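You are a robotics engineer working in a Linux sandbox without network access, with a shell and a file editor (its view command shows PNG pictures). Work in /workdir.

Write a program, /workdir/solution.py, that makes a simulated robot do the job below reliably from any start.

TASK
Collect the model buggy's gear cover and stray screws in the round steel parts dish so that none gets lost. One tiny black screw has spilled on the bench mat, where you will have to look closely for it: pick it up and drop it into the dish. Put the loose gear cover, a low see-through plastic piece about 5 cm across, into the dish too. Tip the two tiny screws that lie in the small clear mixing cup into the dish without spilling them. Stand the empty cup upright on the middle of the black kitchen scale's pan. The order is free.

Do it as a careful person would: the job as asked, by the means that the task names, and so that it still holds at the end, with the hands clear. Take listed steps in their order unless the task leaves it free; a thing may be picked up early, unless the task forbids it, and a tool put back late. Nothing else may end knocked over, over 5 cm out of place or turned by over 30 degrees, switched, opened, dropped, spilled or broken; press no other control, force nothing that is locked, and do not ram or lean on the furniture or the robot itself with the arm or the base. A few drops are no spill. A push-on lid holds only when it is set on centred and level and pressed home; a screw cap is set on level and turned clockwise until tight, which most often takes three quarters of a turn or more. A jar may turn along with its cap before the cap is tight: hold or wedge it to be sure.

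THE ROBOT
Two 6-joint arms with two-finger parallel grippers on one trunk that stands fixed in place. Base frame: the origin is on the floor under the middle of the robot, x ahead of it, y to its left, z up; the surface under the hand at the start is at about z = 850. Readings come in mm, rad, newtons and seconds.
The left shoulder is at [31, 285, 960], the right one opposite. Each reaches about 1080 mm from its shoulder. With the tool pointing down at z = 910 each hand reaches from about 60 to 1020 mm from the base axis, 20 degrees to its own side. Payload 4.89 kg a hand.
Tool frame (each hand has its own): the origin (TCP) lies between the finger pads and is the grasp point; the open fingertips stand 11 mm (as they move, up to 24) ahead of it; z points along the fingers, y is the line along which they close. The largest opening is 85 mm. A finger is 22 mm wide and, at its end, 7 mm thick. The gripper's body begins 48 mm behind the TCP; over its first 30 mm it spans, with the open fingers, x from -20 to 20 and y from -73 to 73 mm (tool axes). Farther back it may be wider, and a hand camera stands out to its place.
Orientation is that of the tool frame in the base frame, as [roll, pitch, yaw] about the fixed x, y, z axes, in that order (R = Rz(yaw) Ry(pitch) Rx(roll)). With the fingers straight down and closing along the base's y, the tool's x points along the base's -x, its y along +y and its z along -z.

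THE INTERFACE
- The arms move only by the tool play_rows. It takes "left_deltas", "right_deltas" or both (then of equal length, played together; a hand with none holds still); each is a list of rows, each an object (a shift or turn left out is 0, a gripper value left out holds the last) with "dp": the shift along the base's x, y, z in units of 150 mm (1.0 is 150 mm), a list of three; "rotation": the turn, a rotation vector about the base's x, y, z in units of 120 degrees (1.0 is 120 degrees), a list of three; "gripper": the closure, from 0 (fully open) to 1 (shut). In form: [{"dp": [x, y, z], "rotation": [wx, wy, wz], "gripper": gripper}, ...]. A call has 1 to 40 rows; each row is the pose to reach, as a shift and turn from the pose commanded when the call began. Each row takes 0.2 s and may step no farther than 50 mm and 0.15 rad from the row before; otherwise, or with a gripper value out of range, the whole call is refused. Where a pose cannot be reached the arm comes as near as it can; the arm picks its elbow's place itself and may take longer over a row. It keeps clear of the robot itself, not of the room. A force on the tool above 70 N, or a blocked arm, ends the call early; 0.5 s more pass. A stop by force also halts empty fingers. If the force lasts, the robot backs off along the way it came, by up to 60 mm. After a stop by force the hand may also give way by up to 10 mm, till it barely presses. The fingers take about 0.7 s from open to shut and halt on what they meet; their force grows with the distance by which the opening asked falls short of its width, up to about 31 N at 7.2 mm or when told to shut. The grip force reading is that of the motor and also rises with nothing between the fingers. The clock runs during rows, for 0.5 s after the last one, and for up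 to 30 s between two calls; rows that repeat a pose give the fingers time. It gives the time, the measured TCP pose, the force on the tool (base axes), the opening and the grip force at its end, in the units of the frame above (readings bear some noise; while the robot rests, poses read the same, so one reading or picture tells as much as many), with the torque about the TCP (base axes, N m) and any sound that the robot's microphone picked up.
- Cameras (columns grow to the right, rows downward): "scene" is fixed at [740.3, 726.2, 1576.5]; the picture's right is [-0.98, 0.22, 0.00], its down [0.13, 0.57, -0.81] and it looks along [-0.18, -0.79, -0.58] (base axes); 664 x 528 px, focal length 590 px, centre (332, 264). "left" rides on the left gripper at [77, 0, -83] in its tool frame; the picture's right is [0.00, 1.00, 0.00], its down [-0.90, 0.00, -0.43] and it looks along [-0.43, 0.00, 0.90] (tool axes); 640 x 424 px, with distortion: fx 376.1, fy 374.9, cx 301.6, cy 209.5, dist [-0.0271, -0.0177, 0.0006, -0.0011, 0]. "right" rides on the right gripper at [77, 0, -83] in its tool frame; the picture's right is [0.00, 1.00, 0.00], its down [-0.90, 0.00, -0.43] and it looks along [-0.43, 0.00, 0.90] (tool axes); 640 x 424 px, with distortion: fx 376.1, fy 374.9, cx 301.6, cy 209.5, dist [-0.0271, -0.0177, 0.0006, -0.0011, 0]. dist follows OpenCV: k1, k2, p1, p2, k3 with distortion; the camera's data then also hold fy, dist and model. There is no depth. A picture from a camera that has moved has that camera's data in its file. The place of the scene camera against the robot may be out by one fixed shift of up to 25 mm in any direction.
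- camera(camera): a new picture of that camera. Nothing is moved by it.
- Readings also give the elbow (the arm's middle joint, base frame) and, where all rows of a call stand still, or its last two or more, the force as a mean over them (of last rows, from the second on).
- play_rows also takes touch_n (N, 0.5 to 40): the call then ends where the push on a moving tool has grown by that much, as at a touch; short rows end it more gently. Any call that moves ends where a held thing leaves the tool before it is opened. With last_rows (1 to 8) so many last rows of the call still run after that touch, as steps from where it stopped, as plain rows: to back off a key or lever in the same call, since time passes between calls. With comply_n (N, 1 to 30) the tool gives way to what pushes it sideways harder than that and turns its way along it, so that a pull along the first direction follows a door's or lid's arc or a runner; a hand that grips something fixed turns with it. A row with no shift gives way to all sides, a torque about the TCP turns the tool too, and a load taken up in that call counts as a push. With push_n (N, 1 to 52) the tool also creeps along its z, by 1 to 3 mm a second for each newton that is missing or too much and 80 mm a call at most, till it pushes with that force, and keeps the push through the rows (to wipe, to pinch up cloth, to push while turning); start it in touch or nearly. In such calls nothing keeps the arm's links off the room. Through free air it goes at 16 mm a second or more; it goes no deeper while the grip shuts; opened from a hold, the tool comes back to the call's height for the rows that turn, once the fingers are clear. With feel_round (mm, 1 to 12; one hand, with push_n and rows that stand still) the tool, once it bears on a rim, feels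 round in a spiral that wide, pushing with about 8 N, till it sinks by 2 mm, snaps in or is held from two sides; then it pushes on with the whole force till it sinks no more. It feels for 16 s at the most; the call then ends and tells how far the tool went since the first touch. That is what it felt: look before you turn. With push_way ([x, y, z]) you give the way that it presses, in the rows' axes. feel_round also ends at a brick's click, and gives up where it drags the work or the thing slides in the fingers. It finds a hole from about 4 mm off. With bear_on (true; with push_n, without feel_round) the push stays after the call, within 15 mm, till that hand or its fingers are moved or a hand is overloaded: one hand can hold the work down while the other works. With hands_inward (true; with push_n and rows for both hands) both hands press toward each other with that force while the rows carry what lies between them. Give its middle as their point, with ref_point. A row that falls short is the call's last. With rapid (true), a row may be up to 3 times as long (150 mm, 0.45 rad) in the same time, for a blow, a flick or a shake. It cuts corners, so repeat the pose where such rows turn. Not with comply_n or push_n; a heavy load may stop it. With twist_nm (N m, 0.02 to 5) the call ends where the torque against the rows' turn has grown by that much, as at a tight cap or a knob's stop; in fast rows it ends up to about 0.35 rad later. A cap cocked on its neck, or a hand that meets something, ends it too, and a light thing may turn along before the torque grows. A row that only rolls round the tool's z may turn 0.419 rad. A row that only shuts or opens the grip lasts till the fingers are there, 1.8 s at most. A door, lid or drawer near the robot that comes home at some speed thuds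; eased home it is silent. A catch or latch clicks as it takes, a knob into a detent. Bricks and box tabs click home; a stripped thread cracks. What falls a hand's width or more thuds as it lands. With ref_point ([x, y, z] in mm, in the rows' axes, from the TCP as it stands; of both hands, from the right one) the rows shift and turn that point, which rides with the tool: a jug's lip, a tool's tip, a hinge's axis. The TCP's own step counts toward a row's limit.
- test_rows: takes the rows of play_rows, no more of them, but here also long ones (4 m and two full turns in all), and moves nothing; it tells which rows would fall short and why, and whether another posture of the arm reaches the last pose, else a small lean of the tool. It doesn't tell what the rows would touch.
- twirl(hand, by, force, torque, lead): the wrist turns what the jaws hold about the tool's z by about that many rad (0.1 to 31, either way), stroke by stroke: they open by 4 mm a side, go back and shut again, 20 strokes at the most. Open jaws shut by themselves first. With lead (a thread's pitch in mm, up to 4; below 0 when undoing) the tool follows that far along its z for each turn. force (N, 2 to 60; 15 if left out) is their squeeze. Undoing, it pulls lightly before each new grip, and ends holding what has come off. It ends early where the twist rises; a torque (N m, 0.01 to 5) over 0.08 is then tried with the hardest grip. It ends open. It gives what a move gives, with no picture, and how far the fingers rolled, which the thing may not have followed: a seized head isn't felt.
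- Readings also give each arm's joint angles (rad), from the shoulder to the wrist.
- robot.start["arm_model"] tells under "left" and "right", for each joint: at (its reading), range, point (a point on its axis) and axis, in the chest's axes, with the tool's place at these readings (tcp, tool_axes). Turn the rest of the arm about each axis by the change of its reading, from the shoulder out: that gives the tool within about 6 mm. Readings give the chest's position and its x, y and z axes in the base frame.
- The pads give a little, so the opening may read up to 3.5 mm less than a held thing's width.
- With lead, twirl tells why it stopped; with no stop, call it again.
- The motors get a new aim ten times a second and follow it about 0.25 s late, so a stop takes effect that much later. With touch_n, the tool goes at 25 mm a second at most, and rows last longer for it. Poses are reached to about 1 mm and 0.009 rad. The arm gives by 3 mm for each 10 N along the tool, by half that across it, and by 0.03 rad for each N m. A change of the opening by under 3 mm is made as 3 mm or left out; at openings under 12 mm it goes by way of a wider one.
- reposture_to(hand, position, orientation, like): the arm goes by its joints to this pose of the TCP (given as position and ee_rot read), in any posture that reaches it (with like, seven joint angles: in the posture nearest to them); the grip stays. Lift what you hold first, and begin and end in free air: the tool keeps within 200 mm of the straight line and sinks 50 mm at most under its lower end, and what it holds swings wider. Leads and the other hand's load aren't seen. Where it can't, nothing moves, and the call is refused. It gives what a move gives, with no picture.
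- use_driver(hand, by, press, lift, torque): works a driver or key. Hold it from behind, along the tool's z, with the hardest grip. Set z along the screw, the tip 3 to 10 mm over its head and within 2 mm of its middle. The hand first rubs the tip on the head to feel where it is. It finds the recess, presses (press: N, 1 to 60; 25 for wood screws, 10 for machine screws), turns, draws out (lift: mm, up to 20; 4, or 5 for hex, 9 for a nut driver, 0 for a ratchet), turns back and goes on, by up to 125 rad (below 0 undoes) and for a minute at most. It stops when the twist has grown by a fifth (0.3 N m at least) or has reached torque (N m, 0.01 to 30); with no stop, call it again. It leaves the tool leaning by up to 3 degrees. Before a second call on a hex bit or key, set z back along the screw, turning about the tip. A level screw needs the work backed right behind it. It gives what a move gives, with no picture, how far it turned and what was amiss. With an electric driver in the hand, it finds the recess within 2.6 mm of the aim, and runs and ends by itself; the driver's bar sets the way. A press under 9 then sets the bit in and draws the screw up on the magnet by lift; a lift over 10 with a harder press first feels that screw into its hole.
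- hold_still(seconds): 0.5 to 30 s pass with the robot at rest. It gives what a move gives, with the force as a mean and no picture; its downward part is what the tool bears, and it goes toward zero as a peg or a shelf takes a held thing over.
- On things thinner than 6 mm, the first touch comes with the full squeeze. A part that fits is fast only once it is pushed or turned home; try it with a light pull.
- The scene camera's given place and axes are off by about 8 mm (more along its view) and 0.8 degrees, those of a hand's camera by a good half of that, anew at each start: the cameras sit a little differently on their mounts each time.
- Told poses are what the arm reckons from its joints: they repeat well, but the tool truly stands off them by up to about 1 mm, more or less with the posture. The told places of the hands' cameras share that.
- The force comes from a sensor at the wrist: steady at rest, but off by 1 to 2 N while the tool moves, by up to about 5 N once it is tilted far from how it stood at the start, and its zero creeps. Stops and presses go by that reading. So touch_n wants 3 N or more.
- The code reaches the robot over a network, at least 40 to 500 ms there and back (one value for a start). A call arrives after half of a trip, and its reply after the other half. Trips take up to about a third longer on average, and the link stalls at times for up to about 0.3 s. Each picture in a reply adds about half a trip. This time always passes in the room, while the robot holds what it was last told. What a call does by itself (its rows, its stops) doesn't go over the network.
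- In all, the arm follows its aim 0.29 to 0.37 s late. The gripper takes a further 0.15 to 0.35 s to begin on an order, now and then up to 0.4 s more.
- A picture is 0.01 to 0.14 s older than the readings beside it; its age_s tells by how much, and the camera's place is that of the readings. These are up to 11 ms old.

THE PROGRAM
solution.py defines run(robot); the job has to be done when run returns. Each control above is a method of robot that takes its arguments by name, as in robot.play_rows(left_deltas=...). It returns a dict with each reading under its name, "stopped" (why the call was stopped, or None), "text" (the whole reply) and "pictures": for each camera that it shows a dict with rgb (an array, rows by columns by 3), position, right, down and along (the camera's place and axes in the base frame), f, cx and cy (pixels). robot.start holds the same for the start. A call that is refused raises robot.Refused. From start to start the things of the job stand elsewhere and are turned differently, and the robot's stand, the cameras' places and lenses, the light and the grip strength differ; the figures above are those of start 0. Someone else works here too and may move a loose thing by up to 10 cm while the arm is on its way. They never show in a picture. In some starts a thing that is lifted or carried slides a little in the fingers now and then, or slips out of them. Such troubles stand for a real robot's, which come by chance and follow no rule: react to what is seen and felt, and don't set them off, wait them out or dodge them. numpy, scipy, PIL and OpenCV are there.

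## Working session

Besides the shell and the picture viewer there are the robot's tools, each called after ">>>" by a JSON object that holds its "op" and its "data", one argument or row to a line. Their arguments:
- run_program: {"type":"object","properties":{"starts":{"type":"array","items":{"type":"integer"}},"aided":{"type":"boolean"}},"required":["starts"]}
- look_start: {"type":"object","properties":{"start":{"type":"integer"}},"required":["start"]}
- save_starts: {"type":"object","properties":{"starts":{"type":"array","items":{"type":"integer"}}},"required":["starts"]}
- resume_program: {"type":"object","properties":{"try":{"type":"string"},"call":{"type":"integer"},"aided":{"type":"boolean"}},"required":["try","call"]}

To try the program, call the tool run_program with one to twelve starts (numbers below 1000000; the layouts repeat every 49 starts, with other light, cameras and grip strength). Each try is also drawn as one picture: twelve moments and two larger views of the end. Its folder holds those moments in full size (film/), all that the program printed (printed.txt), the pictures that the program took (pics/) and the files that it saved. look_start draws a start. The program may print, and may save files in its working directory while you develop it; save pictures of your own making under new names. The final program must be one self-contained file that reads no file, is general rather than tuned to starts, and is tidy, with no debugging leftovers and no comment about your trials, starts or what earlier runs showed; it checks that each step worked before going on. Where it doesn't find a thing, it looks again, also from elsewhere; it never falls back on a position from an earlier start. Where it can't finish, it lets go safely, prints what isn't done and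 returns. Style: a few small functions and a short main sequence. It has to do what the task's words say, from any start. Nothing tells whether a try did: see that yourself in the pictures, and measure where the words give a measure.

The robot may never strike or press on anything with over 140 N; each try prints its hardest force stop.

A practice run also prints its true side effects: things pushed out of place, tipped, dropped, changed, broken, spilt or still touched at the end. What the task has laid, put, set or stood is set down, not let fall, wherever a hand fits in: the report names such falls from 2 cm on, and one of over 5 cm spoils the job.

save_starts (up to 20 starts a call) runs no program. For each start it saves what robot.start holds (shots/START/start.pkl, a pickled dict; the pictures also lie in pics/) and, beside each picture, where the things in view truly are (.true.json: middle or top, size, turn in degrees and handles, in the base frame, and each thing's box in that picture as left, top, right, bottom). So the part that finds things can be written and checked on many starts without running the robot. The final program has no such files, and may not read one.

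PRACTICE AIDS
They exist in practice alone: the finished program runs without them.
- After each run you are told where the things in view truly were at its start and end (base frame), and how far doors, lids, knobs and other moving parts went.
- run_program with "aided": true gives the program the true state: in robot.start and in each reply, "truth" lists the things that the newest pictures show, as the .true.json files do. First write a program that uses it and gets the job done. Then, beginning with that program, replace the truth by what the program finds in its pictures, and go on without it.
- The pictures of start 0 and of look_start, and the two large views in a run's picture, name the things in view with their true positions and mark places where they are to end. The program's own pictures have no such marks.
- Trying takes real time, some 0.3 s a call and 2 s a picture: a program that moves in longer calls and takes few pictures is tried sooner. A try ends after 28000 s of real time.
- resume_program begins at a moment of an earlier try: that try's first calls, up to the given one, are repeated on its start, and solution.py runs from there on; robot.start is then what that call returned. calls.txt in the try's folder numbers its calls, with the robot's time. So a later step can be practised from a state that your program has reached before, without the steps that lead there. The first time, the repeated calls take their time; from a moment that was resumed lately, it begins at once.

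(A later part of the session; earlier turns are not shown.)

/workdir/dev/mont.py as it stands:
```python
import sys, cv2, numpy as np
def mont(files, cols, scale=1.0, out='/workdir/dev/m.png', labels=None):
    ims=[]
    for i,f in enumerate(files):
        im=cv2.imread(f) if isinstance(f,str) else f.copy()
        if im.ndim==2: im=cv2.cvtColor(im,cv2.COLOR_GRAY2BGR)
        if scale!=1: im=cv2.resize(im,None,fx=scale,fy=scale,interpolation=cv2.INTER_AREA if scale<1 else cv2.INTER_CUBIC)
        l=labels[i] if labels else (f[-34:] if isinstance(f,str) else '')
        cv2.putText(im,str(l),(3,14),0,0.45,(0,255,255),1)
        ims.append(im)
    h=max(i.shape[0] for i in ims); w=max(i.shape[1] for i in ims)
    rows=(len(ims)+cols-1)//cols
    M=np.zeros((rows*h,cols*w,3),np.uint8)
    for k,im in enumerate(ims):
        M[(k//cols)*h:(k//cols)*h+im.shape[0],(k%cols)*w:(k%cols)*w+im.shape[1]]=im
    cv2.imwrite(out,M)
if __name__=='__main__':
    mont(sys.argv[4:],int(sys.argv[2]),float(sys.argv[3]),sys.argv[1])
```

>>> {"op": "run_program", "data": {
  "starts": [301,312,323,334,345,356,367,378,389,400]
}}

```text
start 301: the program ran to its end; ended at 400 s after 190 calls; force stops 0; side effects: none; picture: runs/053_start301/film.png
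truly, at the start (base frame, mm): steel parts dish middle [525.0, -194.0, 871.0], turned -41.0 degrees; clear gear cover middle [956.0, -9.0, 858.0], turned -30.0 degrees; mixing cup middle [569.0, 6.0, 878.0], turned -29.0 degrees; kitchen scale pan top [558.0, 190.0, 868.0], turned -90.0 degrees; kitchen scale tare button middle [454.0, 135.0, 869.0], slid to -0.0 (shut 0.0, open 2.0); kitchen scale middle [540.0, 190.0, 859.0], turned -90.0 degrees
truly, at the end (base frame, mm): steel parts dish middle [525.0, -194.0, 871.0], turned -41.0 degrees; clear gear cover middle [513.0, -186.0, 873.0], turned -19.0 degrees; mixing cup middle [560.0, 189.0, 896.0], turned -4.0 degrees; kitchen scale pan top [558.0, 190.0, 868.0], turned -90.0 degrees
truly, parts that move: kitchen scale tare button slides from 0 (shut) to 2 (open) mm: -0 at the start, -0 to -0 on the way, -0 at the end; servo tester switch slides from 0 (shut) to 8 (open) mm: 0 at the start, 0 to 0 on the way, 0 at the end; servo tester knob turns from -70 (shut) to 70 (open) degrees: -0 at the start, -0 to -0 on the way, -0 at the end; front suspension arm turns from -2 (shut) to 11 (open) degrees: -0.1 at the start, -0.1 to -0.1 on the way, -0.1 at the end; tie rod slides from -7 (shut) to 7 (open) mm: -0 at the start, -0 to -0 on the way, -0 at the end; steering bellcrank turns from -25 (shut) to 25 (open) degrees: -0 at the start, -0 to -0 on the way, -0 at the end; steering rack slides from -7 (shut) to 7 (open) mm: -0 at the start, -0 to -0 on the way, -0 at the end; steering bellcrank turns from -25 (shut) to 25 (open) degrees: -0 at the start, -0 to -0 on the way, -0 at the end
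collect_screw: the screw slipped out of the fingers

start 312: the program ran to its end; ended at 324 s after 167 calls; force stops 0; side effects: none; picture: runs/053_start312/film.png
truly, at the start (base frame, mm): steel parts dish middle [474.0, -311.0, 871.0], turned 39.0 degrees; clear gear cover middle [989.0, -96.0, 858.0], turned 158.0 degrees; mixing cup middle [449.0, -63.0, 878.0], turned 44.0 degrees; kitchen scale pan top [558.0, 190.0, 868.0], turned -90.0 degrees; kitchen scale tare button middle [454.0, 135.0, 869.0], slid to -0.0 (shut 0.0, open 2.0); battery pack middle [710.0, -310.0, 858.0], turned -102.0 degrees; kitchen scale middle [540.0, 190.0, 859.0], turned -90.0 degrees; battery pack middle [715.0, -380.0, 858.0], turned -10.0 degrees
truly, at the end (base frame, mm): steel parts dish middle [474.0, -311.0, 871.0], turned 39.0 degrees; clear gear cover middle [467.0, -296.0, 873.0], turned 147.0 degrees; mixing cup middle [558.0, 190.0, 896.0], turned 52.0 degrees; kitchen scale pan top [558.0, 190.0, 868.0], turned -90.0 degrees
truly, parts that move: kitchen scale tare button slides from 0 (shut) to 2 (open) mm: -0 at the start, -0 to -0 on the way, -0 at the end; servo tester switch slides from 0 (shut) to 8 (open) mm: 0 at the start, 0 to 0 on the way, 0 at the end; servo tester knob turns from -70 (shut) to 70 (open) degrees: -0 at the start, -0 to -0 on the way, -0 at the end; front suspension arm turns from -2 (shut) to 11 (open) degrees: -0.1 at the start, -0.1 to -0.1 on the way, -0.1 at the end; tie rod slides from -7 (shut) to 7 (open) mm: -0 at the start, -0 to -0 on the way, -0 at the end; front suspension arm turns from -2 (shut) to 11 (open) degrees: -0.1 at the start, -0.1 to -0.1 on the way, -0.1 at the end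; steering bellcrank turns from -25 (shut) to 25 (open) degrees: -0 at the start, -0 to -0 on the way, -0 at the end; front suspension arm turns from -2 (shut) to 11 (open) degrees: -0.1 at the start, -0.1 to -0.1 on the way, -0.1 at the end

start 323: the program ran to its end; ended at 322 s after 167 calls; force stops 0; side effects: none; picture: runs/053_start323/film.png
truly, at the start (base frame, mm): steel parts dish middle [531.0, -290.0, 871.0], turned 107.0 degrees; clear gear cover middle [1008.0, -127.0, 858.0], turned 155.0 degrees; mixing cup middle [623.0, -2.0, 878.0], turned -105.0 degrees; kitchen scale pan top [558.0, 190.0, 868.0], turned -90.0 degrees; kitchen scale tare button middle [454.0, 135.0, 869.0], slid to -0.0 (shut 0.0, open 2.0); kitchen scale middle [540.0, 190.0, 859.0], turned -90.0 degrees; battery pack middle [710.0, -310.0, 858.0], turned -102.0 degrees; battery pack middle [715.0, -380.0, 858.0], turned -10.0 degrees
truly, at the end (base frame, mm): steel parts dish middle [531.0, -290.0, 871.0], turned 107.0 degrees; clear gear cover middle [542.0, -305.0, 873.0], turned 151.0 degrees; mixing cup middle [561.0, 190.0, 896.0], turned -87.0 degrees; kitchen scale pan top [558.0, 190.0, 868.0], turned -90.0 degrees
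truly, parts that move: kitchen scale tare button slides from 0 (shut) to 2 (open) mm: -0 at the start, -0 to -0 on the way, -0 at the end; servo tester switch slides from 0 (shut) to 8 (open) mm: 0 at the start, 0 to 0 on the way, 0 at the end; servo tester knob turns from -70 (shut) to 70 (open) degrees: -0 at the start, -0 to -0 on the way, -0 at the end; front suspension arm turns from -2 (shut) to 11 (open) degrees: -0.1 at the start, -0.1 to -0.1 on the way, -0.1 at the end; tie rod slides from -7 (shut) to 7 (open) mm: -0 at the start, -0 to -0 on the way, -0 at the end; steering bellcrank turns from -25 (shut) to 25 (open) degrees: -0 at the start, -0 to -0 on the way, -0 at the end; steering bellcrank turns from -25 (shut) to 25 (open) degrees: -0 at the start, -0 to -0 on the way, -0 at the end; front suspension arm turns from -2 (shut) to 11 (open) degrees: -0.1 at the start, -0.1 to -0.1 on the way, -0.1 at the end

start 334: the program ran to its end; ended at 368 s after 169 calls; force stops 0; side effects: none; picture: runs/053_start334/film.png
truly, at the start (base frame, mm): steel parts dish middle [290.0, -297.0, 871.0], turned -121.0 degrees; clear gear cover middle [878.0, -56.0, 858.0], turned 44.0 degrees; mixing cup middle [382.0, 125.0, 878.0], turned -63.0 degrees; kitchen scale pan top [358.0, 290.0, 868.0], turned -90.0 degrees; battery pack middle [515.0, -280.0, 858.0], turned -10.0 degrees; battery pack middle [510.0, -210.0, 858.0], turned -102.0 degrees; battery pack middle [580.0, -250.0, 858.0], turned -82.0 degrees; charger mode dial middle [620.0, -420.0, 894.0], turned to 0.0 degrees (shut 0.0, open 90.0); brushed motor middle [605.0, -175.0, 866.0], turned -90.0 degrees; brushed motor middle [590.0, -120.0, 866.0], turned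 -90.0 degrees; run-in voltage dial middle [694.0, -199.0, 884.0], turned to 0.0 degrees (shut 0.0, open 90.0); charger start key middle [622.0, -458.0, 888.0], slid to -0.0 (shut 0.0, open 2.0); pack charger middle [640.0, -410.0, 873.0], turned -90.0 degrees; kitchen scale tare button middle [254.0, 235.0, 869.0], slid to -0.0 (shut 0.0, open 2.0); run-in stand switch middle [691.0, -148.0, 880.0], slid to 0.0 (shut 0.0, open 8.0); kitchen scale middle [340.0, 290.0, 859.0], turned -90.0 degrees
truly, at the end (base frame, mm): steel parts dish middle [290.0, -297.0, 871.0], turned -121.0 degrees; clear gear cover middle [293.0, -315.0, 872.0], turned -7.0 degrees; mixing cup middle [358.0, 289.0, 896.0], turned -56.0 degrees; kitchen scale pan top [358.0, 290.0, 868.0], turned -90.0 degrees; kitchen scale middle [340.0, 290.0, 859.0], turned -90.0 degrees; battery pack middle [520.0, -550.0, 858.0], turned -20.0 degrees; pliers middle [488.0, 708.0, 858.0], turned -84.0 degrees
truly, parts that move: charger mode dial turns from 0 (shut) to 90 (open) degrees: 0 at the start, 0 to 0 on the way, 0 at the end; run-in voltage dial turns from 0 (shut) to 90 (open) degrees: 0 at the start, 0 to 0 on the way, 0 at the end; charger start key slides from 0 (shut) to 2 (open) mm: -0 at the start, -0 to -0 on the way, -0 at the end; kitchen scale tare button slides from 0 (shut) to 2 (open) mm: -0 at the start, -0 to -0 on the way, -0 at the end; run-in stand switch slides from 0 (shut) to 8 (open) mm: 0 at the start, 0 to 0 on the way, 0 at the end; front suspension arm turns from -2 (shut) to 11 (open) degrees: -0.1 at the start, -0.1 to -0.1 on the way, -0.1 at the end; front suspension arm turns from -2 (shut) to 11 (open) degrees: -0.1 at the start, -0.1 to -0.1 on the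 way, -0.1 at the end; steering knuckle turns from -25 (shut) to 25 (open) degrees: -0 at the start, -0 to -0 on the way, -0 at the end

start 345: the program ran to its end; ended at 343 s after 172 calls; force stops 0; side effects: none; picture: runs/053_start345/film.png
truly, at the start (base frame, mm): steel parts dish middle [461.0, -41.0, 871.0], turned 178.0 degrees; clear gear cover middle [984.0, 34.0, 858.0], turned 101.0 degrees; mixing cup middle [555.0, 84.0, 878.0], turned 45.0 degrees; kitchen scale pan top [508.0, 240.0, 868.0], turned -90.0 degrees; kitchen scale tare button middle [404.0, 185.0, 869.0], slid to -0.0 (shut 0.0, open 2.0); battery pack middle [660.0, -260.0, 858.0], turned -102.0 degrees; kitchen scale middle [490.0, 240.0, 859.0], turned -90.0 degrees
truly, at the end (base frame, mm): motor screw middle [489.0, -21.0, 866.0], turned 44.0 degrees; steel parts dish middle [461.0, -41.0, 871.0], turned 178.0 degrees; clear gear cover middle [453.0, -30.0, 872.0], turned 85.0 degrees; mixing cup middle [508.0, 240.0, 896.0], turned -3.0 degrees; cover screw middle [476.0, -66.0, 866.0], turned 169.0 degrees; cover screw middle [450.0, -68.0, 865.0], turned 21.0 degrees; kitchen scale pan top [508.0, 240.0, 868.0], turned -90.0 degrees
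truly, parts that move: kitchen scale tare button slides from 0 (shut) to 2 (open) mm: -0 at the start, -0 to -0 on the way, -0 at the end; front suspension arm turns from -2 (shut) to 11 (open) degrees: -0.1 at the start, -0.1 to -0.1 on the way, -0.1 at the end; tie rod slides from -7 (shut) to 7 (open) mm: -0 at the start, -0 to -0 on the way, -0 at the end; servo tester switch slides from 0 (shut) to 8 (open) mm: 0 at the start, 0 to 0 on the way, 0 at the end; servo tester knob turns from -70 (shut) to 70 (open) degrees: -0 at the start, -0 to -0 on the way, -0 at the end; steering rack slides from -7 (shut) to 7 (open) mm: -0 at the start, -0 to -0 on the way, -0 at the end; steering bellcrank turns from -25 (shut) to 25 (open) degrees: -0 at the start, -0 to -0 on the way, -0 at the end; front suspension arm turns from -2 (shut) to 11 (open) degrees: -0.1 at the start, -0.1 to -0.1 on the way, -0.1 at the end

start 356: the program ran to its end; ended at 309 s after 167 calls; force stops 0; side effects: none; picture: runs/053_start356/film.png
truly, at the start (base frame, mm): steel parts dish middle [528.0, -293.0, 871.0], turned 107.0 degrees; clear gear cover middle [693.0, -1.0, 858.0], turned -6.0 degrees; mixing cup middle [515.0, -153.0, 878.0], turned 171.0 degrees; kitchen scale pan top [558.0, 140.0, 868.0], turned -90.0 degrees; kitchen scale tare button middle [454.0, 85.0, 869.0], slid to -0.0 (shut 0.0, open 2.0); kitchen scale middle [540.0, 140.0, 859.0], turned -90.0 degrees; front suspension arm middle [736.0, 164.0, 875.0], turned to -0.1 degrees (shut -2.0, open 11.0); steering knuckle middle [738.0, 191.0, 877.0], turned to -0.0 degrees (shut -25.0, open 25.0); ribbed front wheel middle [738.0, 198.0, 877.0], turned -3.0 degrees; front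 suspension arm middle [738.0, 87.0, 875.0], turned to -0.1 degrees (shut -2.0, open 11.0)
truly, at the end (base frame, mm): steel parts dish middle [528.0, -293.0, 871.0], turned 107.0 degrees; clear gear cover middle [509.0, -288.0, 872.0], turned -52.0 degrees; mixing cup middle [560.0, 141.0, 896.0], turned -81.0 degrees; kitchen scale pan top [558.0, 140.0, 868.0], turned -90.0 degrees
truly, parts that move: kitchen scale tare button slides from 0 (shut) to 2 (open) mm: -0 at the start, -0 to -0 on the way, -0 at the end; front suspension arm turns from -2 (shut) to 11 (open) degrees: -0.1 at the start, -0.1 to -0.1 on the way, -0.1 at the end; steering knuckle turns from -25 (shut) to 25 (open) degrees: -0 at the start, -0 to -0 on the way, -0 at the end; front suspension arm turns from -2 (shut) to 11 (open) degrees: -0.1 at the start, -0.1 to -0.1 on the way, -0.1 at the end; servo tester switch slides from 0 (shut) to 8 (open) mm: 0 at the start, 0 to 0 on the way, 0 at the end; servo tester knob turns from -70 (shut) to 70 (open) degrees: -0 at the start, -0 to -0 on the way, -0 at the end; front suspension arm turns from -2 (shut) to 11 (open) degrees: -0.1 at the start, -0.1 to -0.1 on the way, -0.1 at the end; steering bellcrank turns from -25 (shut) to 25 (open) degrees: -0 at the start, -0 to -0 on the way, -0 at the end

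start 367: the program ran to its end; ended at 373 s after 173 calls; force stops 0; side effects: none; picture: runs/053_start367/film.png
truly, at the start (base frame, mm): steel parts dish middle [606.0, -203.0, 871.0], turned 157.0 degrees; clear gear cover middle [1020.0, -22.0, 858.0], turned -104.0 degrees; mixing cup middle [494.0, 6.0, 878.0], turned 161.0 degrees; kitchen scale pan top [558.0, 140.0, 868.0], turned -90.0 degrees; battery pack middle [710.0, -360.0, 858.0], turned -102.0 degrees; kitchen scale tare button middle [454.0, 85.0, 869.0], slid to -0.0 (shut 0.0, open 2.0); battery pack middle [715.0, -430.0, 858.0], turned -10.0 degrees; kitchen scale middle [540.0, 140.0, 859.0], turned -90.0 degrees
truly, at the end (base frame, mm): motor screw middle [638.0, -192.0, 866.0], turned 18.0 degrees; steel parts dish middle [606.0, -203.0, 871.0], turned 157.0 degrees; clear gear cover middle [594.0, -223.0, 873.0], turned -121.0 degrees; mixing cup middle [558.0, 140.0, 896.0], turned 135.0 degrees; cover screw middle [618.0, -218.0, 865.0], turned 175.0 degrees; cover screw middle [631.0, -226.0, 866.0], turned 149.0 degrees; kitchen scale pan top [558.0, 140.0, 868.0], turned -90.0 degrees
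truly, parts that move: kitchen scale tare button slides from 0 (shut) to 2 (open) mm: -0 at the start, -0 to -0 on the way, -0 at the end; servo tester switch slides from 0 (shut) to 8 (open) mm: 0 at the start, 0 to 0 on the way, 0 at the end; servo tester knob turns from -70 (shut) to 70 (open) degrees: -0 at the start, -0 to -0 on the way, -0 at the end; front suspension arm turns from -2 (shut) to 11 (open) degrees: -0.1 at the start, -0.1 to -0.1 on the way, -0.1 at the end; steering bellcrank turns from -25 (shut) to 25 (open) degrees: -0 at the start, -0 to -0 on the way, -0 at the end; steering rack slides from -7 (shut) to 7 (open) mm: -0 at the start, -0 to -0 on the way, -0 at the end; steering bellcrank turns from -25 (shut) to 25 (open) degrees: -0 at the start, -0 to -0 on the way, -0 at the end; tie rod slides from -7 (shut) to 7 (open) mm: -0 at the start, -0 to -0 on the way, -0 at the end

start 378: the program ran to its end; ended at 335 s after 166 calls; force stops 0; side effects: none; picture: runs/053_start378/film.png
truly, at the start (base frame, mm): steel parts dish middle [570.0, -373.0, 871.0], turned -101.0 degrees; clear gear cover middle [999.0, -181.0, 858.0], turned -152.0 degrees; mixing cup middle [489.0, -134.0, 878.0], turned 154.0 degrees; kitchen scale pan top [608.0, 140.0, 868.0], turned -90.0 degrees; kitchen scale tare button middle [504.0, 85.0, 869.0], slid to -0.0 (shut 0.0, open 2.0); kitchen scale middle [590.0, 140.0, 859.0], turned -90.0 degrees; ribbed front wheel middle [790.0, 50.0, 877.0], turned 0.0 degrees; steering knuckle middle [790.0, 59.0, 877.0], turned to -0.0 degrees (shut -25.0, open 25.0); front suspension arm middle [788.0, 87.0, 875.0], turned to -0.1 degrees (shut -2.0, open 11.0); front suspension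 arm middle [786.0, 164.0, 875.0], turned to -0.1 degrees (shut -2.0, open 11.0); tie rod middle [805.0, 82.0, 877.0], slid to -0.0 (shut -7.0, open 7.0); steering rack middle [802.0, 126.0, 870.0], slid to -0.0 (shut -7.0, open 7.0); steering knuckle middle [788.0, 191.0, 877.0], turned to -0.0 degrees (shut -25.0, open 25.0); battery pack middle [765.0, -430.0, 858.0], turned -10.0 degrees; ribbed front wheel middle [788.0, 198.0, 877.0], turned -3.0 degrees; battery pack middle [760.0, -360.0, 858.0], turned -102.0 degrees
truly, at the end (base frame, mm): steel parts dish middle [570.0, -373.0, 871.0], turned -101.0 degrees; clear gear cover middle [554.0, -372.0, 873.0], turned 160.0 degrees; mixing cup middle [607.0, 138.0, 896.0], turned 166.0 degrees; kitchen scale pan top [608.0, 140.0, 868.0], turned -90.0 degrees
truly, parts that move: kitchen scale tare button slides from 0 (shut) to 2 (open) mm: -0 at the start, -0 to -0 on the way, -0 at the end; steering knuckle turns from -25 (shut) to 25 (open) degrees: -0 at the start, -0 to -0 on the way, -0 at the end; front suspension arm turns from -2 (shut) to 11 (open) degrees: -0.1 at the start, -0.1 to -0.1 on the way, -0.1 at the end; front suspension arm turns from -2 (shut) to 11 (open) degrees: -0.1 at the start, -0.1 to -0.1 on the way, -0.1 at the end; tie rod slides from -7 (shut) to 7 (open) mm: -0 at the start, -0 to -0 on the way, -0 at the end; steering rack slides from -7 (shut) to 7 (open) mm: -0 at the start, -0 to -0 on the way, -0 at the end; steering knuckle turns from -25 (shut) to 25 (open) degrees: -0 at the start, -0 to -0 on the way, -0 at the end; servo tester switch slides from 0 (shut) to 8 (open) mm: 0 at the start, 0 to 0 on the way, 0 at the end

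start 389: the program ran to its end; ended at 392 s after 167 calls; force stops 0; side effects: none; picture: runs/053_start389/film.png
truly, at the start (base frame, mm): steel parts dish middle [589.0, -325.0, 871.0], turned 159.0 degrees; clear gear cover middle [782.0, 7.0, 858.0], turned -91.0 degrees; mixing cup middle [474.0, -181.0, 878.0], turned -106.0 degrees; kitchen scale pan top [608.0, 190.0, 868.0], turned -90.0 degrees; kitchen scale tare button middle [504.0, 135.0, 869.0], slid to -0.0 (shut 0.0, open 2.0); kitchen scale middle [590.0, 190.0, 859.0], turned -90.0 degrees
truly, at the end (base frame, mm): steel parts dish middle [589.0, -325.0, 871.0], turned 159.0 degrees; clear gear cover middle [576.0, -312.0, 873.0], turned -31.0 degrees; mixing cup middle [607.0, 187.0, 896.0], turned -69.0 degrees; kitchen scale pan top [608.0, 190.0, 868.0], turned -90.0 degrees
truly, parts that move: kitchen scale tare button slides from 0 (shut) to 2 (open) mm: -0 at the start, -0 to -0 on the way, -0 at the end; servo tester switch slides from 0 (shut) to 8 (open) mm: 0 at the start, 0 to 0 on the way, 0 at the end; servo tester knob turns from -70 (shut) to 70 (open) degrees: -0 at the start, -0 to -0 on the way, -0 at the end; front suspension arm turns from -2 (shut) to 11 (open) degrees: -0.1 at the start, -0.1 to -0.1 on the way, -0.1 at the end; tie rod slides from -7 (shut) to 7 (open) mm: -0 at the start, -0 to -0 on the way, -0 at the end; steering bellcrank turns from -25 (shut) to 25 (open) degrees: -0 at the start, -0 to -0 on the way, -0 at the end; steering bellcrank turns from -25 (shut) to 25 (open) degrees: -0 at the start, -0 to -0 on the way, -0 at the end; front suspension arm turns from -2 (shut) to 11 (open) degrees: -0.1 at the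 start, -0.1 to -0.1 on the way, -0.1 at the end

start 400: the program ran to its end; ended at 401 s after 177 calls; force stops 0; side effects: none; picture: runs/053_start400/film.png
truly, at the start (base frame, mm): steel parts dish middle [646.0, -195.0, 871.0], turned -172.0 degrees; clear gear cover middle [1002.0, 22.0, 858.0], turned 53.0 degrees; mixing cup middle [691.0, 35.0, 878.0], turned -95.0 degrees; kitchen scale pan top [608.0, 190.0, 868.0], turned -90.0 degrees; kitchen scale tare button middle [504.0, 135.0, 869.0], slid to -0.0 (shut 0.0, open 2.0); kitchen scale middle [590.0, 190.0, 859.0], turned -90.0 degrees
truly, at the end (base frame, mm): motor screw middle [659.0, -193.0, 866.0], turned 95.0 degrees; steel parts dish middle [646.0, -195.0, 871.0], turned -172.0 degrees; clear gear cover middle [639.0, -214.0, 873.0], turned 59.0 degrees; mixing cup middle [607.0, 189.0, 896.0], turned -82.0 degrees; cover screw middle [653.0, -190.0, 865.0], turned 174.0 degrees; cover screw middle [670.0, -218.0, 865.0], turned -86.0 degrees; kitchen scale pan top [608.0, 190.0, 868.0], turned -90.0 degrees
truly, parts that move: kitchen scale tare button slides from 0 (shut) to 2 (open) mm: -0 at the start, -0 to -0 on the way, -0 at the end; servo tester switch slides from 0 (shut) to 8 (open) mm: 0 at the start, 0 to 0 on the way, 0 at the end; servo tester knob turns from -70 (shut) to 70 (open) degrees: -0 at the start, -0 to -0 on the way, -0 at the end; front suspension arm turns from -2 (shut) to 11 (open) degrees: -0.1 at the start, -0.1 to -0.1 on the way, -0.1 at the end; tie rod slides from -7 (shut) to 7 (open) mm: -0 at the start, -0 to -0 on the way, -0 at the end; steering bellcrank turns from -25 (shut) to 25 (open) degrees: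 -0 at the start, -0 to -0 on the way, -0 at the end; steering rack slides from -7 (shut) to 7 (open) mm: -0 at the start, -0 to -0 on the way, -0 at the end; steering bellcrank turns from -25 (shut) to 25 (open) degrees: -0 at the start, -0 to -0 on the way, -0 at the end
```

```bash
cd /workdir; cp solution.py dev/sol_053.py; python3 dev/endview.py 053 301:525,-194 312:474,-311 323:531,-290 334:290,-297 345:461,-41 356:528,-293 367:606,-203 378:570,-373 389:589,-325 400:646,-195
```

```text
(no output)
```

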